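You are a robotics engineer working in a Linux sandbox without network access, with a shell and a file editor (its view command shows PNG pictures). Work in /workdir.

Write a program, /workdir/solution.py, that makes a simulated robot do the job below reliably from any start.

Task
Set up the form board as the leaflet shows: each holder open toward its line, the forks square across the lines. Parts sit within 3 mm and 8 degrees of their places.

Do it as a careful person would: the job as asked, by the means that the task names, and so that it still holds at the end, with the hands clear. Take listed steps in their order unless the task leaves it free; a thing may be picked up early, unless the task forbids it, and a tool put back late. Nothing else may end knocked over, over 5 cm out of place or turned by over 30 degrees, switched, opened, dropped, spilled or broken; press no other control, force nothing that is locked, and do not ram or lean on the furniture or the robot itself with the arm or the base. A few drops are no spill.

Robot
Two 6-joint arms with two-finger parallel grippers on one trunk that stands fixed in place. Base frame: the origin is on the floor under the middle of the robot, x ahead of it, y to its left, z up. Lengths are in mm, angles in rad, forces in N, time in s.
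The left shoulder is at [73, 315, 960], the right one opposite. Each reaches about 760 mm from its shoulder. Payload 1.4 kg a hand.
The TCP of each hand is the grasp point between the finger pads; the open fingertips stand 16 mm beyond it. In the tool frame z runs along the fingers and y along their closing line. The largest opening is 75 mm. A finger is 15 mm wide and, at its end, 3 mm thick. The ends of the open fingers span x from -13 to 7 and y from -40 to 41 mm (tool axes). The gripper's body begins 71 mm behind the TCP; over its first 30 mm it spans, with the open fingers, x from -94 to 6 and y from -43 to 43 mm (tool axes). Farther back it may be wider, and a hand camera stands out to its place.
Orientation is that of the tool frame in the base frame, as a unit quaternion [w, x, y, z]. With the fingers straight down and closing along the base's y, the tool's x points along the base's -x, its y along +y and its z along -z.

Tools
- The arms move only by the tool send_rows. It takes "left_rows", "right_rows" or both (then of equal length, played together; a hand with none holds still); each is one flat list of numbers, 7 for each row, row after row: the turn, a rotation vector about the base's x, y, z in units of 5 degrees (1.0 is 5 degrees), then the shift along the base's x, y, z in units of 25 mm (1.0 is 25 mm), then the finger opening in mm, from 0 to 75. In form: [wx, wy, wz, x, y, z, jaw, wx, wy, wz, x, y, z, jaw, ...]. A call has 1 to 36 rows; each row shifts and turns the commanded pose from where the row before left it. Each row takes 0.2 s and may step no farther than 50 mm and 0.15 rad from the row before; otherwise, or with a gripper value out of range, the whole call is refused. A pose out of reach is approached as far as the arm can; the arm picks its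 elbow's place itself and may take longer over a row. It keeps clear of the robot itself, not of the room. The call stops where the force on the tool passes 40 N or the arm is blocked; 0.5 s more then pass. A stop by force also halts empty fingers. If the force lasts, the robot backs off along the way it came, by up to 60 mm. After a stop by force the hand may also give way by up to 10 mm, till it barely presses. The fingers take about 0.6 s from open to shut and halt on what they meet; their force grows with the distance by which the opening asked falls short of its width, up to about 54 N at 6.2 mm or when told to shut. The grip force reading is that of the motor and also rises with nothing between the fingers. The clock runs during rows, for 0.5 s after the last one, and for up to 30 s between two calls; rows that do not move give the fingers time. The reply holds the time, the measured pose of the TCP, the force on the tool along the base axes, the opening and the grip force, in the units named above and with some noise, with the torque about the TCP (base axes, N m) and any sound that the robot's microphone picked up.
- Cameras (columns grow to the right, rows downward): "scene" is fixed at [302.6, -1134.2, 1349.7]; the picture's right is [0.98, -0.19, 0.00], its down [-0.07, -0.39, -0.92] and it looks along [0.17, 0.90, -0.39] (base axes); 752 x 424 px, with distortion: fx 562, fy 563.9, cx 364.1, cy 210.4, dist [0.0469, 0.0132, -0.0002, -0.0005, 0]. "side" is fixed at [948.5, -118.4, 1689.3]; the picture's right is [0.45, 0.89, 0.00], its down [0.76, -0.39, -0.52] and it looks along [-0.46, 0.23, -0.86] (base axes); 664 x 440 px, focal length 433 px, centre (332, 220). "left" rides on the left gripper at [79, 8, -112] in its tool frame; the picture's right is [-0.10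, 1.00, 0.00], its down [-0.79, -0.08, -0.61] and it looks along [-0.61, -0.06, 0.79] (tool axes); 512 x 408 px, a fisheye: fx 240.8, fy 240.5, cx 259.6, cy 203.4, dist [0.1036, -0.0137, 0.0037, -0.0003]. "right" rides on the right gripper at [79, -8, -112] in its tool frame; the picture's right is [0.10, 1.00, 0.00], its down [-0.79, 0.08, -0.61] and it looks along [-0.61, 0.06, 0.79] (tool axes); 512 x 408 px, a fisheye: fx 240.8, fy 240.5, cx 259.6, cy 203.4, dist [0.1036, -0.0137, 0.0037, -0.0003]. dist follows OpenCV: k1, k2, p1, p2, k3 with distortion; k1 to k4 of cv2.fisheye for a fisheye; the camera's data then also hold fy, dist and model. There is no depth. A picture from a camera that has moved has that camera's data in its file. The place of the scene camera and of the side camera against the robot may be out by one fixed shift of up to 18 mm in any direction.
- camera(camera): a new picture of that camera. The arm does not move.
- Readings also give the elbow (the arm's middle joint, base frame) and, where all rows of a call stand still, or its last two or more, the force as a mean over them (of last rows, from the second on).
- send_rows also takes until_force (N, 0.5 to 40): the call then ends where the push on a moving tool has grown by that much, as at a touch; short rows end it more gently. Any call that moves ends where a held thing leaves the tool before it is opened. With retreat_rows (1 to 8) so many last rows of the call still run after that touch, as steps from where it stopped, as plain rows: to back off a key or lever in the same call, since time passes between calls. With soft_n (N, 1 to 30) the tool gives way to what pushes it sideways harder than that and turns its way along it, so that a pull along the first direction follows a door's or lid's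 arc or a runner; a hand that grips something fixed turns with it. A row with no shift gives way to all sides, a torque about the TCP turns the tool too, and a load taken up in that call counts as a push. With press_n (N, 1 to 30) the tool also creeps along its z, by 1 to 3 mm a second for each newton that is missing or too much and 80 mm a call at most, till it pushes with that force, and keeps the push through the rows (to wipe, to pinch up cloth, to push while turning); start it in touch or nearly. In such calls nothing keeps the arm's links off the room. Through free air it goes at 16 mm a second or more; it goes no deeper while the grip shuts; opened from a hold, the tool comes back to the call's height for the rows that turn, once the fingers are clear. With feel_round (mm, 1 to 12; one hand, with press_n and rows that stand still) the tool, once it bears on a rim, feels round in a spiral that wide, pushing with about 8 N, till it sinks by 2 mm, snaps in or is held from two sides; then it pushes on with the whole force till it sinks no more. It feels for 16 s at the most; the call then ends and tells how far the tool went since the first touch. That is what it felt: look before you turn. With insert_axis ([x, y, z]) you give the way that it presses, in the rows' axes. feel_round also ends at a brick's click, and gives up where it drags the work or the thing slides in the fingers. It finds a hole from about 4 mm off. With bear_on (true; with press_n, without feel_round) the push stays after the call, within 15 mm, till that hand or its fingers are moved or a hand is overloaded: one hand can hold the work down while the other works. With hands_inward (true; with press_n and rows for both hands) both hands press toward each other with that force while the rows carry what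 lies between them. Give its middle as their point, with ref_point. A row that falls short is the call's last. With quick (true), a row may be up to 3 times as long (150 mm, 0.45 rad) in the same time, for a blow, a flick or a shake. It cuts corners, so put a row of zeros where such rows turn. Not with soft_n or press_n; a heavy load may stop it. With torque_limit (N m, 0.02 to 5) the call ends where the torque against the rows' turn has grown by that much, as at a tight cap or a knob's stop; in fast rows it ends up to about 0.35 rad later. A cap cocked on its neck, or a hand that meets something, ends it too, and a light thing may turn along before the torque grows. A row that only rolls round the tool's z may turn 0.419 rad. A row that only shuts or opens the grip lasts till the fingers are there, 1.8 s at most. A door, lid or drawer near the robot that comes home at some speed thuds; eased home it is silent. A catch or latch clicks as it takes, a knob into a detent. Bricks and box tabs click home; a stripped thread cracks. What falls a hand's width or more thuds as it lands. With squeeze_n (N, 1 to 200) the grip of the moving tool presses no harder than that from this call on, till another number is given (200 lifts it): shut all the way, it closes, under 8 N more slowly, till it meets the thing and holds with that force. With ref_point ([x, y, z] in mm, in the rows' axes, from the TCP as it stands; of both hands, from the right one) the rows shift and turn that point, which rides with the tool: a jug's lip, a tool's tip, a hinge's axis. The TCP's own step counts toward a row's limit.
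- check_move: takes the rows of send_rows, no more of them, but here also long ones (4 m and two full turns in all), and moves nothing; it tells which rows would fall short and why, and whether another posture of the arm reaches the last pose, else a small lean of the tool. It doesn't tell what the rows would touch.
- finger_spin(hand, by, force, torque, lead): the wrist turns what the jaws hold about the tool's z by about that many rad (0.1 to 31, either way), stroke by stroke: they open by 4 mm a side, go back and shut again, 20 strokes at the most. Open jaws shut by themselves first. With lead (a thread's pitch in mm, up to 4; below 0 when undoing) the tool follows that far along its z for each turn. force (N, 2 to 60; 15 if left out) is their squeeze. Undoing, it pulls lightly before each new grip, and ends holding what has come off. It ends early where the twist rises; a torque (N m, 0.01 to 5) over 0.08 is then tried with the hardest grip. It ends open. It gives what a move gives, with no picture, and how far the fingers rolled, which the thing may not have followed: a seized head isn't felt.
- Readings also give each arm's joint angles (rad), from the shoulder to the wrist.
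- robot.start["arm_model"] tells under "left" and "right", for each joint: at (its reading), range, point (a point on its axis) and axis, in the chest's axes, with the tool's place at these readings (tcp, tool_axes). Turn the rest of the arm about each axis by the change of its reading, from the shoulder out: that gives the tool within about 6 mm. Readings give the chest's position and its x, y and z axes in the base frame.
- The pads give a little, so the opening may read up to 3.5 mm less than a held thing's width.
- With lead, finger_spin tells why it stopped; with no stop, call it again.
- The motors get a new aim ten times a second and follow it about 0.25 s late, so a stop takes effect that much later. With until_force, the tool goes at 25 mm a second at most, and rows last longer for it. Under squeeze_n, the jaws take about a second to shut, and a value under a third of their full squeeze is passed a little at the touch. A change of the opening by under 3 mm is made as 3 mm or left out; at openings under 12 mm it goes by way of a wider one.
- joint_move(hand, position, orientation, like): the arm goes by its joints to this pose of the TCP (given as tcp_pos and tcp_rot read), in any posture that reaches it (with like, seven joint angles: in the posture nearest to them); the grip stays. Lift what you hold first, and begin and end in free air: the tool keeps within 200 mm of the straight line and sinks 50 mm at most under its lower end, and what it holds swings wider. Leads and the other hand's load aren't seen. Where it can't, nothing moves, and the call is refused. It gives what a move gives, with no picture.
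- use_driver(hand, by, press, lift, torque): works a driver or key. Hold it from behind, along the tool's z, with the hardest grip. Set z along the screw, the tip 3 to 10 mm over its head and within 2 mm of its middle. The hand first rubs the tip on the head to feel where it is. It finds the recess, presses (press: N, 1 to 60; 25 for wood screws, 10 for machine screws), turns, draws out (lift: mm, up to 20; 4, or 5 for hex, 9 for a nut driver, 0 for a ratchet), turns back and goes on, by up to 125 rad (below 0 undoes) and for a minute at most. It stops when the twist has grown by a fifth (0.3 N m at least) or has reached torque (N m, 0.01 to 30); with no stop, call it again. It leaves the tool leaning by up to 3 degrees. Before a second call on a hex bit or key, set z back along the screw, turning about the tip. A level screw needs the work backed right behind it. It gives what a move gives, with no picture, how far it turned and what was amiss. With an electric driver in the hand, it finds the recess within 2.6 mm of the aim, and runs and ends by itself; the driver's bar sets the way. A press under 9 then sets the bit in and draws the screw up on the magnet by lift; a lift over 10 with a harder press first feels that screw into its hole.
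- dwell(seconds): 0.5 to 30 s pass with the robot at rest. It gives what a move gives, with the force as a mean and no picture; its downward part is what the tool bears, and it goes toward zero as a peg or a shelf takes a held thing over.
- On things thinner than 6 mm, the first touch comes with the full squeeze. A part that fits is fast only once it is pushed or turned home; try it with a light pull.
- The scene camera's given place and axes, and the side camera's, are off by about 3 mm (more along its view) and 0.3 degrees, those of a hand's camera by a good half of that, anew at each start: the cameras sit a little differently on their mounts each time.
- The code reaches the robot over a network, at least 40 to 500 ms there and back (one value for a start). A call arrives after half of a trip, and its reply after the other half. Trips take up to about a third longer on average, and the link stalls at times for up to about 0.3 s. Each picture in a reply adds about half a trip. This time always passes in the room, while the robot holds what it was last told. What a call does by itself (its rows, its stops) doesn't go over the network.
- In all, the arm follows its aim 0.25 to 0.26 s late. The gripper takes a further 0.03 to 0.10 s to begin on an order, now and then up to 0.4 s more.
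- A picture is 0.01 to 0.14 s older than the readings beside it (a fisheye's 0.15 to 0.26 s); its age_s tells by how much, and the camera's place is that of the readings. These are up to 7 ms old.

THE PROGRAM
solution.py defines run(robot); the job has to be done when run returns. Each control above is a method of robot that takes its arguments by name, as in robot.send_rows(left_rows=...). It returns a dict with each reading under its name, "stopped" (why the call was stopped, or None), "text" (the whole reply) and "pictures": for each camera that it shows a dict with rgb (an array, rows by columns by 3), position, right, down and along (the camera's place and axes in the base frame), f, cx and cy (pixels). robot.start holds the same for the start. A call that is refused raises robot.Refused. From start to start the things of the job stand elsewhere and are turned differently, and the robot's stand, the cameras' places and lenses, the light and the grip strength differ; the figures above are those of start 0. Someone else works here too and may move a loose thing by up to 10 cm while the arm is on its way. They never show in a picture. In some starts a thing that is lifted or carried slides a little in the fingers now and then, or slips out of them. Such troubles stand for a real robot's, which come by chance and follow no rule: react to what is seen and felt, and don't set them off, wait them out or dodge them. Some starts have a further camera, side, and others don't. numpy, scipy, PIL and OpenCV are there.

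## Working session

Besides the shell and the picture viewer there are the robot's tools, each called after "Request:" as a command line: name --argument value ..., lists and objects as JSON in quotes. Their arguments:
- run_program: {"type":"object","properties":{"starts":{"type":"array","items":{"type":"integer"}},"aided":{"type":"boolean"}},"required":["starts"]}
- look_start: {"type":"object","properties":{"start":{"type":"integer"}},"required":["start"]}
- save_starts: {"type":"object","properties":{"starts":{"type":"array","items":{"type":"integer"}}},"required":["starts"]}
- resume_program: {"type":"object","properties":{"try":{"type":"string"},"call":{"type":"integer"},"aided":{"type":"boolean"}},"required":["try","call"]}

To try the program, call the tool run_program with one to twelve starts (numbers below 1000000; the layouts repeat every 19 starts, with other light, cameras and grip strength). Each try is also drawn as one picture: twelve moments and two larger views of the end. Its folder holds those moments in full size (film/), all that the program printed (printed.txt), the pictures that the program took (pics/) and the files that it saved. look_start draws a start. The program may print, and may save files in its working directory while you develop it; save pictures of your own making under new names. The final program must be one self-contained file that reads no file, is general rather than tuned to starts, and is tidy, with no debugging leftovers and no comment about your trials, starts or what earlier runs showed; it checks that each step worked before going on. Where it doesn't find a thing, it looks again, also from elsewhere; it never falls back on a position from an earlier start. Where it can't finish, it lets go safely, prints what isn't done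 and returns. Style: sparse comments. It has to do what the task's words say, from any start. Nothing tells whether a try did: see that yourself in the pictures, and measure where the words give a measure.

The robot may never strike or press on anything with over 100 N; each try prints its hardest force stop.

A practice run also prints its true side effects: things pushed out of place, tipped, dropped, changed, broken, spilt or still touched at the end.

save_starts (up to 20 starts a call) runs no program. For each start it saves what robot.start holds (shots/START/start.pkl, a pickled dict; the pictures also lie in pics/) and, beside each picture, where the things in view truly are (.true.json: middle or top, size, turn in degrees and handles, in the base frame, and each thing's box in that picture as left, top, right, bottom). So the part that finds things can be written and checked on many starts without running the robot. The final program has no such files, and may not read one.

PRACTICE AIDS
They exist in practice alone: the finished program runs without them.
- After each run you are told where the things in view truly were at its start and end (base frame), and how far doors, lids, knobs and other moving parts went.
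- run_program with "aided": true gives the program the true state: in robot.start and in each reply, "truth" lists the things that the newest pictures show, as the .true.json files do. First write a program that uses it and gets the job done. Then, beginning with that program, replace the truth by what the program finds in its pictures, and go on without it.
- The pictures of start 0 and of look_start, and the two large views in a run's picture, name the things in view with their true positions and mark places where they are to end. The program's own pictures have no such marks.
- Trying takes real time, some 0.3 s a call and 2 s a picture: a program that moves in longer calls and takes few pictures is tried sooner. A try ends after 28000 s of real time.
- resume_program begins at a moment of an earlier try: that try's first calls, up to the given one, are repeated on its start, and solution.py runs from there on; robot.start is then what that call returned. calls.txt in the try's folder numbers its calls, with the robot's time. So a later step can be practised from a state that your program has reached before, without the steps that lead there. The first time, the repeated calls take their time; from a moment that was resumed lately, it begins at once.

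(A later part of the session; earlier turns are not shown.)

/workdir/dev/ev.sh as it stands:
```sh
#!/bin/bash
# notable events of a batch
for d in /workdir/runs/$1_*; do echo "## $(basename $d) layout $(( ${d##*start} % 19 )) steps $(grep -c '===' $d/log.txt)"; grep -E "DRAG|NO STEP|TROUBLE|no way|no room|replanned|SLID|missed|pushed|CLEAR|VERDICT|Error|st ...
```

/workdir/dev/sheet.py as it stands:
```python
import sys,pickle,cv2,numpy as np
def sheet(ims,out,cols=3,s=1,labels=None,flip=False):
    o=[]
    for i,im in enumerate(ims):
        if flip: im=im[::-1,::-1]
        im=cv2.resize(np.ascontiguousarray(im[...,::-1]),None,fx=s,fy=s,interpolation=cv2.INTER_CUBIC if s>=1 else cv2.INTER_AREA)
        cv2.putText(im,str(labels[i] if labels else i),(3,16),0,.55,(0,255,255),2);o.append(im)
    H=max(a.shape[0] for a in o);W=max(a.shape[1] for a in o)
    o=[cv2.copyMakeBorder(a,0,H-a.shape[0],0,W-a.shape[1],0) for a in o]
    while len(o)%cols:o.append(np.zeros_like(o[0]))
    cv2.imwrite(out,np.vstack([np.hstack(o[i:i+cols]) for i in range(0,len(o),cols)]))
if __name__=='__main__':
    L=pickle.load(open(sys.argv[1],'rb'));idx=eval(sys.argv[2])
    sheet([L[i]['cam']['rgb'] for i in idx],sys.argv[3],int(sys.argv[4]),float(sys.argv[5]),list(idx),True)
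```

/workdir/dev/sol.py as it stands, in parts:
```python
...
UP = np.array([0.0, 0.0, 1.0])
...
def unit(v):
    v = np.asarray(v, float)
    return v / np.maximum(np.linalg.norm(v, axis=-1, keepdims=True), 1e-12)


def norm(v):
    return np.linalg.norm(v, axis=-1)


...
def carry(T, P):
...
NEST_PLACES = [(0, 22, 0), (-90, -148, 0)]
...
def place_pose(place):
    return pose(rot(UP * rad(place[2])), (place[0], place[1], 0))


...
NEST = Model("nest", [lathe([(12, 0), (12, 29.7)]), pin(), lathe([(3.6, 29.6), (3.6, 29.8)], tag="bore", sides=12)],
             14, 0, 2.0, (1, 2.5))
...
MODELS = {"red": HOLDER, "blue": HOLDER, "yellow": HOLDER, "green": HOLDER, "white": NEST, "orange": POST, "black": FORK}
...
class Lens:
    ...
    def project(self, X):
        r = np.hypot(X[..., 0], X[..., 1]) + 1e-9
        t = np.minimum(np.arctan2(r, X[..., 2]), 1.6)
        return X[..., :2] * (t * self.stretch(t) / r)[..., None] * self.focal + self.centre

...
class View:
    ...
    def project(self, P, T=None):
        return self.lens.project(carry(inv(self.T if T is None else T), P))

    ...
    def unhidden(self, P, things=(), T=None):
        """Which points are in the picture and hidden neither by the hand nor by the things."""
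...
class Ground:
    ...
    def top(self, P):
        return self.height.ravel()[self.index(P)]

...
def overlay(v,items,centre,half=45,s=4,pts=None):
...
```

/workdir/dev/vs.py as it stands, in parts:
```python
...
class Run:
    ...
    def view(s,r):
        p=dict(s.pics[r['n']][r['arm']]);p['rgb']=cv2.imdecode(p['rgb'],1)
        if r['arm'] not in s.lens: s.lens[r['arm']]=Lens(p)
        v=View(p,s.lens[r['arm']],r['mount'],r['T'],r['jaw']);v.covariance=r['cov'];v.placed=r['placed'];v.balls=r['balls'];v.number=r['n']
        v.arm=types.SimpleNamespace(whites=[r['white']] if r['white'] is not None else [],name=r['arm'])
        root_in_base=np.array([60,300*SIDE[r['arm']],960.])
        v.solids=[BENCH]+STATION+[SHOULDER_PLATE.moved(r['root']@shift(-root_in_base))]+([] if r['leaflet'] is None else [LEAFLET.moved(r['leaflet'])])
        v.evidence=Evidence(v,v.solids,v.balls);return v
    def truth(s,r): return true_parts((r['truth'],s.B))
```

```bash
cd /workdir; dev/ev.sh 021 40
```

```text
## 021_start106 layout 11 steps 26
[36] stock 14 {'black': 1} open 15 leaflet [231. 29.] views 18
[65] hold carried w 35.2 SLID [3.7 0.3 3. ] alt [3.7 0.3 3. ] gain 0.23 of 0.87 err [ 0.6 -0.5 0.3] tilt 42/43 dyaw -0.4
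[119] hold carried w 34.9 SLID [11.2 6.8 6.4] alt [11.2 6.8 6.4] gain 0.48 of 0.50 err [-0. -0.1 -0.3] tilt 12/10 dyaw -0.5
[119] no room at tool pose [inf]
[119] replanned [-99.8 78.8 22.8] 12.597516508226125
[148] === DRAG yellow [204.38 -60.09 -2.02] [-25.93 -56.69 0. ] [ 0.42 -0.53 0.74 198.38 -0.89 -0.39 0.22 -48.3 0.18 -0.75 -0.64 27.79]
[164] === DRAG yellow [ 187.25 -115.22 -1.89] [ -8.87 -109.14 0. ] [ -0.17 0.64 0.75 179.5 0.98 0.06 0.17 -106.56 0.06 0.77 -0.64 28.11]
[188] hold gripped w 45.0 SLID [11.6 8.5 6.6] alt [11.6 8.5 6.6] gain 0.45 of 0.66 noreg err [ 1.6 1.4 -2.8] tilt 100/90 dyaw 1.0
[191] hold carried w 45.0 SLID [-10.1 -4.1 2.2] alt [-10.1 -4.1 2.2] gain 0.31 of 0.95 err [ 0. 2.7 -0.8] tilt 80/80 dyaw 1.2
[317] hold missed w 11.5 stay [-0.2 -0.3 0.1] alt [ 0.8 -1.2 0.1] gain 0.01 of 0.44 err [ 0.2 -0.2 -1.6] tilt 1/4 dyaw 0.0
[345] hold gripped w 11.4 SLID [-6.6 3.1 5.1] alt [-6.6 3.1 5.1] gain 0.31 of 0.49 err [ 0.5 -0.8 1. ] tilt 6/7 dyaw 0.0
[512] stock 14 {'white': 1} open 1 leaflet [231. 29.] views 45
VERDICT ok [1.02 1. ]
## 021_start111 layout 16 steps 18
[136] hold carried w 35.0 SLID [-7.7 -3.1 12.4] alt [-7.7 -3.1 12.4] gain 0.42 of 0.83 err [-0.6 -0.1 -0.6] tilt 8/7 dyaw 0.3
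VERDICT ok [0.4 1. ]
## 021_start115 layout 1 steps 18
VERDICT ok [0.4 1. ]
## 021_start122 layout 8 steps 17
VERDICT ok [0.4 1. ]
## 021_start128 layout 14 steps 22
[93] pushed [-0.02 1.16 3.78] [-0.9 -1. 0.5]
[127] no way to the place [inf]
[127] replanned [ -99.95 -148.43 14. ] 5.21030163801582
[129] hold carried w 45.2 SLID [-3.3 -1. -1.1] alt [-3.3 -1. -1.1] gain 0.23 of 1.08 err [0.3 0.3 0.5] tilt 3/1 dyaw 1.2
[147] hold carried w 35.3 SLID [-31.1 -3.3 14.5] alt [-31.1 -3.3 14.5] gain 0.63 of 0.95 err [-0.8 1.8 3.7] tilt 31/30 dyaw 0.1
[147] replanned [ -90. -202. 0.] 0.1772478590661493
[149] hold carried w 35.1 SLID [-5.6 -7.2 9.8] alt [-5.6 -7.2 9.8] gain 0.35 of 1.10 err [-1. -0.3 -0.1] tilt 8/5 dyaw 0.2
[154] hold missed w 35.1 stay [-0. -0.4 0.3] alt [ 2. -0.4 1.4] gain 0.02 of 1.14 err [-0.8 -0.5 -1. ] tilt 4/10 dyaw -0.2
[184] no room at tool pose [inf]
VERDICT ok [0.4 0. ]
## 021_start136 layout 3 steps 18
[341] pushed [ 0.48 -0.08 4. ] [ 0.5 -3.3 0.2]
VERDICT ok [1.02 0. ]
```

```bash
cd /workdir && grep -E "white" runs/021_start106/log.txt | sed -E 's/ +/ /g' | cut -c1-200 | tail -42; awk -F'[][]' '$2>=512' runs/021_start106/log.txt | grep -vE "SITS|\]    " | sed -E 's/ +/ /g' | cut -c1-170 | head -20
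```

```text
[36] white [-106. 466.1 8.6] tilt 0 yaw 162.2 [1.21 0.74 0.88 0.25 4. ]
[36] white [-190.1 200.1 8.4] tilt 0 yaw -131.0 [1.12 0.61 0.8 0.25 4. ]
[116] review white [-190.06 200.1 8.37] [-0.07 0.36 0.85 1.12] [ 0.29 -0.07 0.47 0.25 1. ] [1.03 0. ]
[254] === white [-190 200 8] tilt 0 right cost 0.7 tool tilt 30 grasp at [ 0. 0. 17.] dir [ 0.5 0. -0.9] y [0. 1. 0.] DIRECT [ 0. 22. 0.] t 689 cpu 145
[256] before pick white [-189. 199.4 7.8] tilt 0 yaw -129.0 [0.7 0.41 0.66 0.25 4. ] err [ 1. -0.6 -0.3] tilt 0/0 dyaw 0.0 
[269] released white [ 0. 21.8 13.9] tilt 0 yaw -0.2 [0.14 0.02 0.13 0.25 1. ] err [ 0. -0.2 -0.2] tilt 0/0 dyaw 0.0 SITS
[269] === white [-106 466 8] tilt 0 left cost 1.2 tool tilt 45 grasp at [ 0. 0. 17.] dir [ 0.7 0. -0.7] y [0. 1. 0.] DIRECT [ -90. -148. 0.] t 727 cpu 150
[272] before pick white [-106.4 465.8 8.1] tilt 0 yaw 160.1 [1.17 0.62 0.9 0.25 4. ] err [-0.3 -0.2 -0. ] tilt 0/0 dyaw 0.0 
[285] released white [ -90.4 -148.4 12.4] tilt 0 yaw 1.9 [ 0.14 -0.02 0.07 0.25 1. ] err [-0.4 -0.3 -1.7] tilt 0/0 dyaw 0.0 SITS
[512] inspected white [ -90. -148.3 14.2] tilt 0 yaw -25.5 [0.1 0.02 0.12 0.09 2. ] err [ 0. -0.3 0.1] tilt 0/0 dyaw 0.0 SITS
[512] inspected white [ 0.1 21.8 14. ] tilt 0 yaw 11.2 [ 0.11 -0. 0.2 0.11 3. ] err [ 0. -0.2 -0.1] tilt 0/0 dyaw 0.0 SITS
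[512] stock 14 {'white': 1} open 1 leaflet [231. 29.] views 45
[512] white [ -90. -148.3 14.2] tilt 0 yaw -25.5 [0.1 0.02 0.12 0.09 2. ]
[613] inspected white [ -90. -148.4 13.8] tilt 0 yaw -116.2 [0.22 0.05 0.27 0.11 2. ] err [-0. -0.4 -0.3] tilt 0/0 dyaw 0.0 SITS
[613] white [ -90. -148.4 13.8] tilt 0 yaw -116.2 [0.22 0.05 0.27 0.11 2. ]
[613] white [ 0. 23.7 19.6] tilt 152 yaw 90.8 [0.21 0.06 0.24 0. 1. ]
[615] review white [ 0.03 23.67 19.58] [-0.12 -0.25 1. 0.21] [ 0.17 -0.03 0.27 0.11 1. ] [5.94 2.65]
[617] inspected white [ 0.1 21.8 13.8] tilt 0 yaw -120.6 [ 0.13 -0.03 0.26 0.08 2. ] err [ 0.1 -0.2 -0.3] tilt 0/0 dyaw 0.0 SITS
[626] inspected white [ -89.8 -148.2 13.9] tilt 0 yaw 94.3 [0.1 0.01 0.14 0.12 2. ] err [ 0.2 -0.2 -0.2] tilt 0/0 dyaw 0.0 SITS
[626] inspected white [-0.1 21.9 14.1] tilt 0 yaw -41.5 [ 0.06 -0.03 0.15 0.09 4. ] err [-0.1 -0. -0. ] tilt 0/0 dyaw 0.0 SITS
[626] white [ -89.8 -148.2 13.9] tilt 0 yaw 94.3 [0.1 0.01 0.14 0.12 2. ]
[626] white [-0.1 21.9 14.1] tilt 0 yaw -41.5 [ 0.06 -0.03 0.15 0.09 4. ]
[512] stock 14 {'white': 1} open 1 leaflet [231. 29.] views 45
[613] stock 15 {} open 1 leaflet [231. 29.] views 45
[615] review white [ 0.03 23.67 19.58] [-0.12 -0.25 1. 0.21] [ 0.17 -0.03 0.27 0.11 1. ] [5.94 2.65]
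[626] stock 15 {} open 0 leaflet [231. 29.] views 45
```

```bash
cd /workdir/dev && export OMP_NUM_THREADS=1 OPENBLAS_NUM_THREADS=1 && cat > n2.py <<'EOF'
from vs import *
from sheet import sheet
R=Run('021_start106');ims=[];lab=[]
for r in R.recs:
    if 503<=r['n']<=512 or 620<=r['n']<=626:
        v=R.view(r)
        for pl in NEST_PLACES:
            c=np.array([pl[0],pl[1],14.])
            if v.unhidden(c[None])[0] and norm(c-v.T[:3,3])<330:
                ims.append(overlay(v,[],c,32,4,pts=np.array([[pl[0],pl[1],-2.2]])));lab.append('%d %.1f'%(r['n'],norm(v.spots-v.project(c-16.2*UP)).min()))
sheet(ims[:12],'/workdir/v/s.png',4,1,lab[:12])
EOF
python3 n2.py
```

```text
(no output)
```

View /workdir/v/s.png

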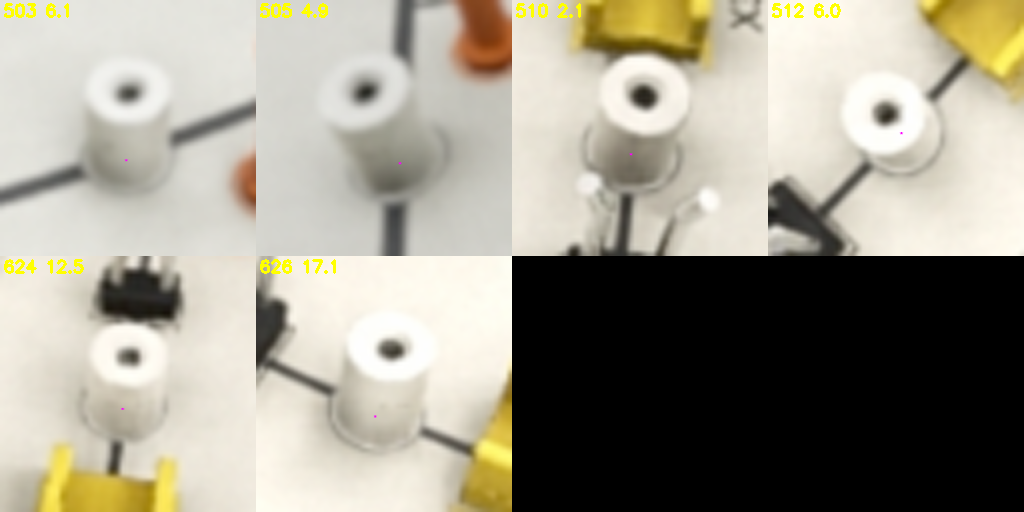

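```bash
cd /workdir/dev && export OMP_NUM_THREADS=1 OPENBLAS_NUM_THREADS=1 && cat > n1.py <<'EOF'
from vs import *
import sys,collections
res=collections.defaultdict(list)
for d in sys.argv[1:]:
    R=Run(d)
    for r in R.recs:
        if r['hold'] or not r['placed'] or not r['parts']: continue
        v=None
        for pl in NEST_PLACES:
            T=place_pose(pl);c=carry(T,NEST.centre)
            if norm(c-r['T'][:3,3])>400: continue
            there=[t for m,ct,t in R.truth(r) if norm(ct[:2]-T[:2,3])<20]
            if there and (len(there)>1 or there[0]['name']!='clip nest'): continue
            if not there and any(norm(P[:2,3]-T[:2,3])<20 for k,P,_ in r['parts']): continue
            v=v or R.view(r);things=[(MODELS[k],P) for k,P,_ in r['parts'] if norm(P[:2,3]-T[:2,3])>=20]
            hole=T[:3,3]-2.2*UP;top=T[:3,3]+29.7*UP
            if not v.unhidden(top[None],things)[0]: continue
            res[bool(there)].append((norm(v.spots-v.project(top)).min(),norm(v.project(top)-v.project(hole)),norm(c-r['T'][:3,3]),unit(v.T[:3,3]-top)[2]))
for k,x in res.items():
    x=np.array(x,float);ob=(x[:,1]>5);print('present' if k else 'absent',len(x),'oblique',ob.sum(),'bore gap',np.percentile(x[ob,0],[0,2,5,25,50,75,90,95,100]),'<2:',(x[ob,0]<2).mean().round(2))
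    if k: print(x[ob&(x[:,0]>2)][:14])
EOF
time python3 n1.py 019_start54 019_start48 021_start106 021_start115 021_start128
```

```text
absent 82 oblique 82 bore gap [ 3.97  4.57  5.77 12.   16.66 23.92 33.58 39.72 60.09] <2: 0.0
present 212 oblique 210 bore gap [ 0.1   0.28  0.43  0.84  1.23  1.61 11.63 25.75 62.75] <2: 0.83
[[ 43.67  48.94 152.02   0.27]
 [ 37.25  37.53 197.63   0.34]
 [  2.33  42.15 175.24   0.5 ]
 [ 33.73  25.63 252.22   0.51]
 [  2.79  30.52 180.67   0.74]
 [ 23.5   22.48 315.86   0.45]
 [  2.31  28.86 188.67   0.79]
 [  2.63  39.71 152.71   0.76]
 [ 26.97  26.46 284.51   0.37]
 [  2.3   33.57 190.04   0.57]
 [  2.02  35.22 169.91   0.6 ]
 [ 19.9   43.81 161.12   0.37]
 [ 11.18  27.86 270.32   0.4 ]
 [ 32.8   40.21 190.46   0.39]]
real	1m50.439s
user	1m49.092s
sys	0m1.273s
```

```bash
cd /workdir && cat src/65_lookout.py && wc -l src/* && cat build.py
```

```text
# ---------------------------------------------------------------- keeping track of the parts

Fit = collections.namedtuple("Fit", "T covariance value inside edges lead views", defaults=[2])
CLEAR_LEAD = 0.12


class Part:
    def __init__(self, colour, fit, since):
        self.colour, self.model, self.since = colour, MODELS[colour], since
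        self.failures = self.relays = self.drags = 0
        self.take(fit)

    def take(self, fit):
        self.fit, self.T = fit, fit.T

    @property
    def centre(self):
        return carry(self.T, self.model.centre)


def sits(part, colour, place):
    if part.colour != colour or part.T is None:
        return False
    lowered = shift(-UP * np.clip(part.T[2, 3], -1.5, 1.5)) @ part.T
    return np.all(np.less(part.model.apart(lowered, place), (2.3, rad(5.5))))


class Lookout(Workplace):
    def __init__(self, robot):
        super().__init__(robot)
        self.stocked, self.lost = False, {}

    def read_views(self, views):
        for view in views:
            view.evidence = Evidence(view, self.solids, view.balls)

    def find_leaflet(self):
        """Lays the leaflet's foot where no picture shows the mat, with mat round it."""
        cells = np.stack(np.meshgrid(np.arange(100, 500, 3.0), np.arange(-480, 480, 3.0), [TABLE], indexing="ij"), -1)[:, :, 0]
        mat = np.zeros(cells.shape[:2], np.float32)
        for view in self.views:
            seen = view.evidence.maps["mat"] * view.evidence.bench / np.float32(100)
            uv = view.project(cells)
            mat += sample(seen, uv) * view.lens.inside(uv) * (norm(cells - view.T[:3, 3]) < 600)
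        mat = cv2.GaussianBlur(ramp(mat, 0.3, 1), (0, 0), 1)

        def border(out):
            return np.array([(-out, y, 0) for y in np.linspace(-210, 210, 43)]
                            + [(x, s * (210 + out), 0) for s in (1, -1) for x in np.arange(0, 90, 6)])

        def score(T):
            def seen(P):
                return sample(mat, ((carry(T, P)[..., :2] - cells[0, 0, :2]) / 3)[..., ::-1]).mean(1)
            return seen(border(5)) + seen(border(16)) - 2 * seen(border(-5)) - 2 * seen(border(-25) + (10, 0, 0))

        best, spread = np.array([230, 0, 0.0]), np.array([90, 170, 0.45])
        for k in range(7):
            tried = best + self.random.uniform(-1, 1, (3000 if k else 12000, 3)) * spread * 0.45 ** k
            T = pose(rot(UP * tried[:, 2:]), tried * (1, 1, 0))
            value = score(T)
            best = tried[value.argmax()]
        if value.max() > 0.6:
            self.leaflet = T[value.argmax()]
            self.set_station()

    def best_views(self, views, centre, things, count=4):
        """The pictures that show a place best, from different sides, oldest first; the newest is preferred."""
        P = centre + 9 * np.vstack([np.eye(3), -np.eye(3)[:2], np.zeros(3)])
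        rays = unit(np.array([v.T[:3, 3] for v in views]) - centre)
        worth = np.array([self.shown(v, P, things).mean() ** 2 * min((230 / norm(v.T[:3, 3] - centre)) ** 2, 1.3) for v in views])
        chosen, least = [], 0.12 * worth.max()
        worth[-1] *= 2
        while len(chosen) < count and worth.max() > least:
            chosen.append(worth.argmax())
            worth *= np.clip(angle(rays, rays[chosen[-1]]) / 0.6, 0.3, 1)
            worth[chosen] = 0
        return [views[k] for k in sorted(chosen)]

    @staticmethod
    def shown(view, P, things=()):
        at = np.clip(np.rint(view.project(P)).astype(int), 0, view.lens.size - 1)
        return view.unhidden(P, things) & (view.evidence.front[at[..., 1], at[..., 0]] > norm(P - view.T[:3, 3]) - 3)

    def fit(self, colour, centre, views, things, guess=None, search=False, loyalty=0):
        """The pose of a part near a place: searched among all poses, or only near a guess, which loyalty favours."""
        model = MODELS[colour]
        patches = [Patch(v, centre, model.reach + 18, colour, things) for v in views]
        bearing = [s for s in self.solids if s.distance(centre) < model.radius + 25]

        def score(T, coarse=0):
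            gap = support_gap(model, T, bearing)
            unlikely = np.minimum(0.03 * np.maximum(gap - 1.5, 0), 0.4) + 0.06 * np.maximum(-gap - 1.5, 0)
            return match(patches, T, coarse) - unlikely * (0.4 if coarse else 1)

        if guess is None or search:
            T = seeds_near(model, centre, self.random)
            T, _ = climb(score, T, model.centre, np.repeat([0.3, 4], 3), self.random, (90, 50, 30, 16, 8, 5), 4)
            best = T[distinct(model, T, 3)] if guess is None else np.array([T[0], guess])
            T = np.concatenate([best[1:], best[0] @ model.lookalikes])
            T, value = climb(score, T, model.centre, np.repeat([0.12, 2.5], 3), self.random, (26, 14, 8, 6, 5, 4), 2, 24)
        else:
            T, value = climb(score, guess[None], model.centre, np.repeat([0.06, 2], 3), self.random, (1,) * 6, 2, 50)
        rivals = [k for k in distinct(model, T, 3) if value[k] > value[0] - 0.2]
        prior = np.diag(np.repeat([0.08, 4.0], 3) ** 2)
        fits = [polish(patches, T[k], prior, resting_pulls(model, bearing)) for k in rivals]
        poses = np.array([f[0] for f in fits])
        values = np.maximum(score(poses), value[rivals] - 0.03)
        best = (values if guess is None else values + loyalty * (model.apart(poses, guess)[1] < 0.3)).argmax()
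        inside, edges, seen = sum(p.worth * np.array(p.measure(fits[best][0][None]))[:, 0] for p in patches)
        lead = values[best] - np.max(np.delete(values, best), initial=values[best] - 0.25)
        return Fit(*fits[best], values[best], inside / (seen + 0.05), edges / (seen + 0.05), lead, len(views))

    def candidates(self, colour, views):
        """Places where patches of a colour in the pictures agree, with their votes."""
        found = [(v.T[:3, 3], ray, reach) for v in views for ray, reach in zip(*blobs(v, colour))]
        if not found:
            return []
        heights = np.arange(-10, {"orange": 36, "black": 14}.get(colour, 24), 3.0)
        P = np.array([eye + np.outer(reach + heights / ray[2], ray) for eye, ray, reach in found])
        above = P[..., 2] - self.station.top(P)
        votes, weight = np.zeros(P.shape[:2]), np.full(P.shape[:2], 0.3)
        for v in views:
            worth = self.shown(v, P) * np.minimum((260 / norm(P - v.T[:3, 3])) ** 2, 1)
            votes += worth * sample(cv2.blur(v.evidence.hints(colour) / np.float32(100), (5, 5)), v.project(P))
            weight += worth
        votes = votes / weight - 0.002 * np.abs(above - 18) - 2 * ((above < 2) | (above > 70))
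        best = votes.argmax(1)
        return sorted(((votes[i, k], P[i, k], found[i][0]) for i, k in enumerate(best)), key=lambda c: -c[0])

    def explained(self, P, eye, without=None):
        """Whether a known part lies on the line from the eye through the point."""
        rays = unit(P + 2.5 * np.vstack([np.eye(3), -np.eye(3)]) - eye)
        return any(np.isfinite(depth(m.solids, carry(inv(T), eye), rays @ T[:3, :3])).any()
                   for m, T in self.things(without) if norm(np.cross(rays[0], carry(T, m.middle) - eye)) < m.radius + 5)

    def loose(self, colour=None):
        return [p for p in self.parts if colour in (None, p.colour) and not any(sits(p, *place) for place in PLACES)]

    def missing(self, colour):
        return STOCK[colour] - sum(p.colour == colour for p in self.parts)

    def detect(self, views, colours=("red", "blue", "yellow", "green", "orange", "black", "white")):
        """Adds the parts of these colours that the pictures show and that are not known yet."""
        for colour in colours:
            tried = []
            for vote, P, eye in self.candidates(colour, views):
                surplus = self.missing(colour) <= 0
                if vote < (0.4 if surplus else 0.08) or len(tried) > 12:
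                    break
                if self.explained(P, eye) or any(norm(P - Q) < 9 for Q in tried):
                    continue
                tried.append(P)
                chosen = self.best_views(views, P, self.things())
                fit = chosen and self.fit(colour, P, chosen, self.things())
                if fit and self.believable(colour, fit) and fit.value > 0.55 * surplus:
                    self.parts.append(Part(colour, fit, views[0].number))

    def believable(self, colour, fit, part=None):
        mine = carry(fit.T, MODELS[colour].few_points)
        overlap = max((np.mean(distance(m.solids, carry(inv(T), mine)) < -1) for m, T in self.things(part)), default=0)
        least = 0.17 if colour == "white" and self.station.top(carry(fit.T, NEST.centre)) > -10 else 0.3
        return fit.value > least and fit.inside + 0.6 * fit.edges > 1.2 * least and overlap < 0.1

    def views_since(self, number):
        return [v for v in self.views if v.number >= number]

    def refit(self, part, search=False):
        views = self.views_since(part.since)
        views = views and self.best_views(views, part.centre, self.things(part))
        if views:
            loyalty = 0.15 * (hole_of(part.model, part.T) is not None)
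            part.take(self.fit(part.colour, part.centre, views, self.things(part), part.T, search, loyalty))

    def take_stock(self):
        """Reads the pictures so far: the leaflet's place, then the parts."""
        for view in self.views:
            view.arm.replace(view, self.things())
        self.read_views(self.views)
        self.find_leaflet()
        self.read_views(self.views)
        self.detect(self.views)
        for view in self.views:
            view.arm.replace(view, self.things())
        for part in self.parts:
            self.refit(part, search=part.fit.lead < CLEAR_LEAD)
        self.stocked = True

    def forget(self, part, where, since):
        self.parts.remove(part)
        self.lost[part.colour] = where, since

    def review(self, view):
        """Follows what a new picture shows to have changed."""
        for part in [p for p in self.loose() if p.T is not None and p.since <= view.number]:
            things = self.things(part)
            if norm(part.centre - view.T[:3, 3]) > 340 or self.shown(view, carry(part.T, part.model.hull), things).mean() < 0.3:
                continue
            patch = Patch(view, part.centre, part.model.reach + 4, part.colour, things)
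            inside, edges, seen = np.ravel(patch.measure(part.T[None], 1))
            if seen < 0.6 or (inside + 0.6 * edges) / seen > 0.5 * min(part.fit.value, 1):
                continue
            fit = self.fit(part.colour, part.centre, [view], things, part.T, True)
            self.log('review', part.colour, part.centre, np.array([inside, edges, seen, part.fit.value]), np.array(fit[2:]), np.array(part.model.apart(fit.T, part.T)))  #dev
            if not self.believable(part.colour, fit, part):
                if fit.inside < -0.15 or inside / seen < -0.3:
                    self.forget(part, part.centre, view.number)
            elif fit.value > inside + 0.6 * edges + 0.35 and np.any(np.greater(part.model.apart(fit.T, part.T), (5, 0.3))):
                part.take(fit)
                part.since = view.number
        self.detect([view])

    def look(self, arm):
        view = self.picture(arm)
        if self.stocked:
            self.read_views([view])
            if view.sure:
                self.review(view)
        return view

    def search(self, colour):
        """Looks for a part: round where it was last seen, then all over the bench."""
        where, since = self.lost.pop(colour, (None, 0))
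        P, known = self.bench_points(20), self.missing(colour)
        areas = [] if where is None else [P[norm((P - where)[:, :2]) < r] for r in (115, 240)]
        for area in areas + [P]:
            since = next(self.numbers) if area is P else since
            self.survey(area, 1.1, max(len(area) / 150, 2), until=lambda: self.missing(colour) < known)
            if self.missing(colour) >= known and self.views_since(since):
                self.detect(self.views_since(since), [colour])
            if self.missing(colour) < known:
                return

    def gone(self, part, views):
        """Whether the pictures speak against a part being there. White on white says little, a bare hole more."""
        seat = hole_of(part.model, part.T)
        if part.colour != "white" or seat is None:
            return part.fit.value < -0.02
        marks = [(v.spots, *v.project(carry(seat, np.outer((-2.2, 30), UP)))) for v in views]
        return part.fit.value < 0.12 and any(norm(spots - hole).min() < 1.5 and norm(top - hole) > 7 for spots, hole, top in marks)

    def relocate(self, part, views):
        """Tries whether a part that matches poorly matches better at a patch of its colour nearby."""
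        things, tried = self.things(part), [part.centre]
        for vote, P, eye in self.candidates(part.colour, views):
            new = norm(P - part.centre) < 70 and norm(P - tried).min() > 9 and not self.explained(P, eye, part)
            chosen = new and vote > 0.08 and len(tried) < 4 and self.best_views(views, P, things)
            if chosen:
                tried.append(P)
                fit = self.fit(part.colour, P, chosen, things)
                if fit.value > part.fit.value + 0.1 and self.believable(part.colour, fit, part):
                    part.take(fit)

    def inspect(self, parts):
        """Looks at parts afresh, from more than one side."""
        if not parts:
            return
        since = next(self.numbers)
        self.survey(np.array([p.centre + (0, 0, p.model.reach) for p in parts]), 1.1, 0.25, 5)
        views = self.views_since(since)
        for part in parts:
            if part in self.parts and views and self.best_views(views, part.centre, self.things(part)):
                part.since = since
                self.refit(part, search=True)
                if part.fit.value < 0.6 and hole_of(part.model, part.T) is None:
                    self.relocate(part, views)
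                self.log_part('inspected', part)  #dev
                if self.gone(part, views):
                    self.forget(part, part.centre, since)
   232 src/10_base.py
   125 src/20_station.py
   131 src/25_parts.py
   200 src/30_view.py
   281 src/40_arm.py
    54 src/45_ground.py
   291 src/50_finding.py
   187 src/60_workplace.py
   269 src/65_lookout.py
   255 src/70_planning.py
   272 src/80_handling.py
   120 src/90_job.py
  2417 total
import glob,sys
src=''.join(open(f).read() for f in sorted(glob.glob('/workdir/src/*.py')))
dev=open('/workdir/dev/harness.py').read()
open('/workdir/dev/sol.py','w').write(src+dev)
if sys.argv[1:]==['final']:
    open('/workdir/solution.py','w').write(''.join(l for l in src.splitlines(True) if not l.rstrip().endswith('#dev')))
elif len(sys.argv)>1:
    open('/workdir/solution.py','w').write(src+dev+''.join('\n'+open(f).read() for f in sys.argv[1:] if f!='dev'))
```

```bash
cd /workdir && cat dev/n1.py; cat dev/ev.sh; cat dev/harness.py; cat dev/ed.py
```

```text
from vs import *
import sys,collections
res=collections.defaultdict(list)
for d in sys.argv[1:]:
    R=Run(d)
    for r in R.recs:
        if r['hold'] or not r['placed'] or not r['parts']: continue
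        v=None
        for pl in NEST_PLACES:
            T=place_pose(pl);c=carry(T,NEST.centre)
            if norm(c-r['T'][:3,3])>400: continue
            there=[t for m,ct,t in R.truth(r) if norm(ct[:2]-T[:2,3])<20]
            if there and (len(there)>1 or there[0]['name']!='clip nest'): continue
            if not there and any(norm(P[:2,3]-T[:2,3])<20 for k,P,_ in r['parts']): continue
            v=v or R.view(r);things=[(MODELS[k],P) for k,P,_ in r['parts'] if norm(P[:2,3]-T[:2,3])>=20]
            hole=T[:3,3]-2.2*UP;top=T[:3,3]+29.7*UP
            if not v.unhidden(top[None],things)[0]: continue
            res[bool(there)].append((norm(v.spots-v.project(top)).min(),norm(v.project(top)-v.project(hole)),norm(c-r['T'][:3,3]),unit(v.T[:3,3]-top)[2]))
for k,x in res.items():
    x=np.array(x,float);ob=(x[:,1]>5);print('present' if k else 'absent',len(x),'oblique',ob.sum(),'bore gap',np.percentile(x[ob,0],[0,2,5,25,50,75,90,95,100]),'<2:',(x[ob,0]<2).mean().round(2))
    if k: print(x[ob&(x[:,0]>2)][:14])
#!/bin/bash
# notable events of a batch
for d in /workdir/runs/$1_*; do echo "## $(basename $d) layout $(( ${d##*start} % 19 )) steps $(grep -c '===' $d/log.txt)"; grep -E "DRAG|NO STEP|TROUBLE|no way|no room|replanned|SLID|missed|pushed|CLEAR|VERDICT|Error|stock [0-9]+ \{'" $d/log.txt | sed -E 's/ +/ /g' | cut -c1-${3:-150} | head -${2:-14}; done


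# ---- development harness
import pickle as _pk, time as _time, sys as _sys
np.set_printoptions(precision=2, suppress=True, linewidth=190)
class Recorder:
    def __init__(s, robot):
        s.robot=robot; s.start=robot.start; s.Refused=robot.Refused; s.f=open('calls.pkl','wb'); s.put('start',{},robot.start); s.n=0; s.truth=None; s.clock=0
    def put(s,name,kw,r):
        r=dict(r)
        if 'pictures' in r:
            r['pictures']={k:dict(p,rgb=cv2.imencode('.png',p['rgb'])[1]) for k,p in r['pictures'].items()}
        _pk.dump((name,kw,r),s.f); s.f.flush()
    def __getattr__(s,name):
        def call(**kw):
            r=getattr(s.robot,name)(**kw); s.put(name,kw,r); s.n+=1; s.last=r; s.truth=r.get('truth'); s.clock=r.get('clock',s.clock); return r
        return call
def load_calls(d):
    out=[];f=open(d+'/calls.pkl','rb')
    while True:
        try: n,kw,r=_pk.load(f)
        except (EOFError,_pk.UnpicklingError): return out
        for p in r.get('pictures',{}).values(): p['rgb']=cv2.imdecode(p['rgb'],1)
        out.append((n,kw,r))
class Replay:
    class Refused(Exception): pass
    class End(BaseException): pass
    def __init__(s,d): s.calls=load_calls(d); s.start=s.calls[0][2]; s.n=0; s.truth=None; s.clock=0
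    def __getattr__(s,name):
        def call(**kw):
            s.n+=1
            if s.n>=len(s.calls) or s.calls[s.n][0]!=name: raise s.End(f'{s.n} {name}')
            s.last=s.calls[s.n][2]; s.truth=s.last.get('truth'); s.clock=s.last.get('clock',s.clock); return s.last
        return call
def true_board(start):
    f=min(tuple(t['centre']) for t in start['truth'] if t['name']=='routing fork');return np.array([f[0]-25,f[1]-308,760.])
def aimed(arm,p,tilt=0,roll=0,side=0):
    r=arm.root(arm.x)[:3,3];a=np.arctan2(p[1]-r[1],p[0]-r[0])
    return pose(rot([0,0,a])@rot([0,-rad(tilt),0])@rot([rad(side),0,0])@rot([0,0,rad(roll)])@FINGERS_DOWN,p)
def true_parts(tr):
    B=true_board({'truth':tr}) if not isinstance(tr,tuple) else tr[1]
    if isinstance(tr,tuple): tr=tr[0]
    out=[]
    for t in tr:
        m={'clip':NEST,'guid':POST,'conn':HOLDER,'rout':FORK}.get(t['name'][:4])
        if m is not None: out.append((m,np.array(t['centre'])-B,t))
    return out
def compare(parts,TP,quiet=False):
    out=[]
    for p in parts:
        c=carry(p.T,p.model.middle);m,ct,t=min((x for x in TP if x[0] is p.model),key=lambda x:norm(x[1]-c))
        tilt=np.degrees(angle(p.T[:3,2],UP));yaw=np.degrees(np.arctan2(p.T[1,0],p.T[0,0]))
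        dy={HOLDER:(yaw-t['yaw'])%360-180,FORK:(yaw-t['yaw'])%180-90}.get(m,0)
        bad=norm(c-ct)>3 or abs(tilt-t['tilt'])>5 or (abs(dy)>5 and t['tilt']<60)
        out.append((norm(c-ct),tilt-t['tilt'],bad))
        if bad or not quiet: print('%-6s'%p.colour,ct.astype(int),'err',(c-ct).round(1),'tilt %.0f/%d dyaw %.0f'%(tilt,t['tilt'],dy),np.array(p.fit[2:]),'BAD' if bad else '')
    return np.array(out)
def iter_calls(d):
    f=open(d+'/calls.pkl','rb');n,kw,r=_pk.load(f)
    for p in r.get('pictures',{}).values(): p['rgb']=cv2.imdecode(p['rgb'],1)
    yield n,kw,r
def dump_scene(w,f='scene.pkl'):
    _pk.dump(dict(arms=[(a.x,a.root_guess) for a in w.arms],leaflet=w.leaflet,parts=[(p.colour,tuple(p.fit)) for p in w.parts]),open(f,'wb'))
def overlay(v,items,centre,half=45,s=4,pts=None):
    uv=v.project(np.asarray(centre,float));x,y=np.clip(np.rint(uv).astype(int),-100,600)
    im=np.pad(v.rgb,((300,300),(300,300),(0,0)))[y+300-half:y+300+half,x+300-half:x+300+half]
    im=cv2.resize(np.clip(255*(im/255)**.75,0,255).astype(np.uint8),None,fx=s,fy=s,interpolation=cv2.INTER_CUBIC)
    def put(P,c):
        for p in (v.project(P)-(x-half,y-half)+.5)*s-.5: cv2.circle(im,(int(round(p[0]*4)),int(round(p[1]*4))),2,c,-1,cv2.LINE_AA,2)
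    for m,T in items: put(carry(T,m.outline(carry(inv(T),v.T[:3,3])).points),(0,255,255))
    if pts is not None: put(pts,(255,0,255))
    return im[::-1,::-1]
_LOG=[None]
def _log(s,*a):
    if _LOG[0] is not None: print('[%d]'%getattr(s.robot,'n',0),*[x.round(2) if isinstance(x,np.ndarray) else x for x in a],file=_LOG[0],flush=True)
def _truth_err(s,m,T):
    tr=getattr(s.robot,'truth',None)
    if not tr: return ''
    c=carry(T,m.middle);L=[x for x in true_parts((tr,true_board(s.robot.start))) if x[0] is m and norm(x[1]-c)<40]
    if not L: return 'no truth'
    _,ct,t=min(L,key=lambda x:norm(x[1]-c));yaw=np.degrees(np.arctan2(T[1,0],T[0,0]))
    return 'err %s tilt %.0f/%.0f dyaw %.1f'%((c-ct).round(1),np.degrees(angle(T[:3,2],UP)),t['tilt'],{HOLDER:(yaw-t['yaw'])%360-180,FORK:(yaw-t['yaw'])%180-90}.get(m,0))
def _crop(s,v,m,T,tag):
    if _LOG[0] is None: return
    import os;os.makedirs('crops',exist_ok=True)
    cv2.imwrite('crops/%04d_%s.jpg'%(s.robot.n,tag),overlay(v,[(m,T)],carry(T,m.middle),64,2)[...,::-1])
def _log_part(s,tag,p):
    s.log(tag,p.colour,p.centre.round(1),'tilt %.0f yaw %.1f'%(np.degrees(angle(p.T[:3,2],UP)),np.degrees(np.arctan2(p.T[1,0],p.T[0,0]))),np.array(p.fit[2:]),_truth_err(s,p.model,p.T),'SITS' if any(sits(p,*x) for x in PLACES) else '')
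    _crop(s,s.views[-1],p.model,p.T,tag[:3])
def _log_hold(s,v,patch,H,when,slid,gain):
    h=s.hold;m=h.part.model;T=v.tool@h.H
    d=lambda A:np.r_[np.degrees(rotvec(A[:3,:3]@H[:3,:3].T))[1],(carry(A,m.centre)-carry(H,m.centre))[[0,2]]].round(1)
    s.log('hold',when,'w %.1f'%h.arm.width,'SLID' if np.allclose(h.H,slid) else 'stay',d(h.H),'alt',d(slid),'gain %.2f of %.2f'%(gain,match([patch],T[None])[0]),'' if v.placed else 'noreg',_truth_err(s,m,T))
    _crop(s,v,m,T,'hold')
def _log_step(s,colour,goal,st):
    if st is None: return s.log('=== NO STEP',colour,[(p.centre.astype(int).tolist(),len(s.picks(p,s.ground(p)))) for p in s.loose(colour)])
    s.log('===',st.part.colour,st.part.centre.astype(int),'tilt %.0f'%np.degrees(angle(st.part.T[:3,2],UP)),st.arm.name,'cost %.1f'%st.cost,'tool tilt %.0f'%np.degrees(np.arccos(-st.pick[2,2])),'grasp at',carry(st.grasp,PAD_MIDDLE).round(),'dir',st.grasp[:3,2].round(1),'y',st.grasp[:3,1].round(),'DIRECT' if st.target is goal else 'CLEAR' if goal is None else 'RELAY',st.target[:3,3].round(),'t %.0f cpu %.0f'%(getattr(s.robot,'clock',0),_time.process_time()))
def _log_stock(s):
    s.log('stock',len(s.parts),{c:s.missing(c) for c in STOCK if s.missing(c)},'open',len(s.open_places()),'leaflet',None if s.leaflet is None else s.leaflet[:2,3].round(),'views',len(s.views))
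    for p in s.parts: s.log('   ',p.colour,p.centre.round(1),'tilt %.0f yaw %.1f'%(np.degrees(angle(p.T[:3,2],UP)),np.degrees(np.arctan2(p.T[1,0],p.T[0,0]))),np.array(p.fit[2:]))
def _log_view(s,v):
    if _LOG[0] is None: return
    if not hasattr(s,'_vf'): s._vf=open('views.pkl','wb')
    h=s.hold
    _pk.dump(dict(n=s.robot.n,arm=v.arm.name,T=v.T,mount=v.mount,jaw=v.jaw,cov=v.covariance,placed=v.placed,white=np.median(v.arm.whites,0) if v.arm.whites else None,balls=v.balls,
        parts=[(p.colour,p.T,tuple(p.fit[2:])) for p in s.parts if p.T is not None],hold=h and (h.part.colour,h.H),leaflet=s.leaflet,x=v.arm.x,root=v.arm.root(v.arm.x),truth=getattr(s.robot,'truth',None)),s._vf);s._vf.flush()
Workplace.log_view=_log_view
Workplace.log,Workplace.log_part,Workplace.log_hold,Workplace.log_step,Workplace.log_stock=_log,_log_part,_log_hold,_log_step,_log_stock
_run=run
def run(robot):
    import traceback
    _LOG[0]=open('log.txt','w');robot=Recorder(robot)
    try: _run(robot)
    except Exception: traceback.print_exc(file=_LOG[0]);print(traceback.format_exc()[-300:])
    if 'truth' in robot.start:
        tr=robot.camera(camera='scene')['truth'];TP=true_parts((tr,true_board(robot.start)));worst=[0,0];bad=[]
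        for c,T in PLACES:
            m=MODELS[c];L=[x for x in TP if x[0] is m]
            _,ct,t=min(L,key=lambda x:norm(x[1]-carry(T,m.middle)));e=norm(ct-carry(T,m.middle));yaw=np.degrees(np.arctan2(T[1,0],T[0,0]))
            a=max(abs({HOLDER:(yaw-t['yaw'])%360-180,FORK:(yaw-t['yaw'])%180-90}.get(m,0)),t['tilt']);worst=np.maximum(worst,[e,a])
            if e>2.5 or a>6: bad.append((c,T[:2,3].tolist(),round(e,1),round(a)))
        print('VERDICT','BAD %s'%bad if bad else 'ok',worst,file=_LOG[0]);print('VERDICT','BAD %s'%bad if bad else 'ok',worst)
    print('calls',robot.n,'clock',robot.clock,'cpu %.0f'%_time.process_time());_LOG[0].flush()
def sub(f,a,b,n=1):
    f=f if f.startswith('/') else '/workdir/'+f
    s=open(f).read();assert s.count(a)>=1,(f,a);open(f,'w').write(s.replace(a,b) if n==0 else s.replace(a,b,n))
```

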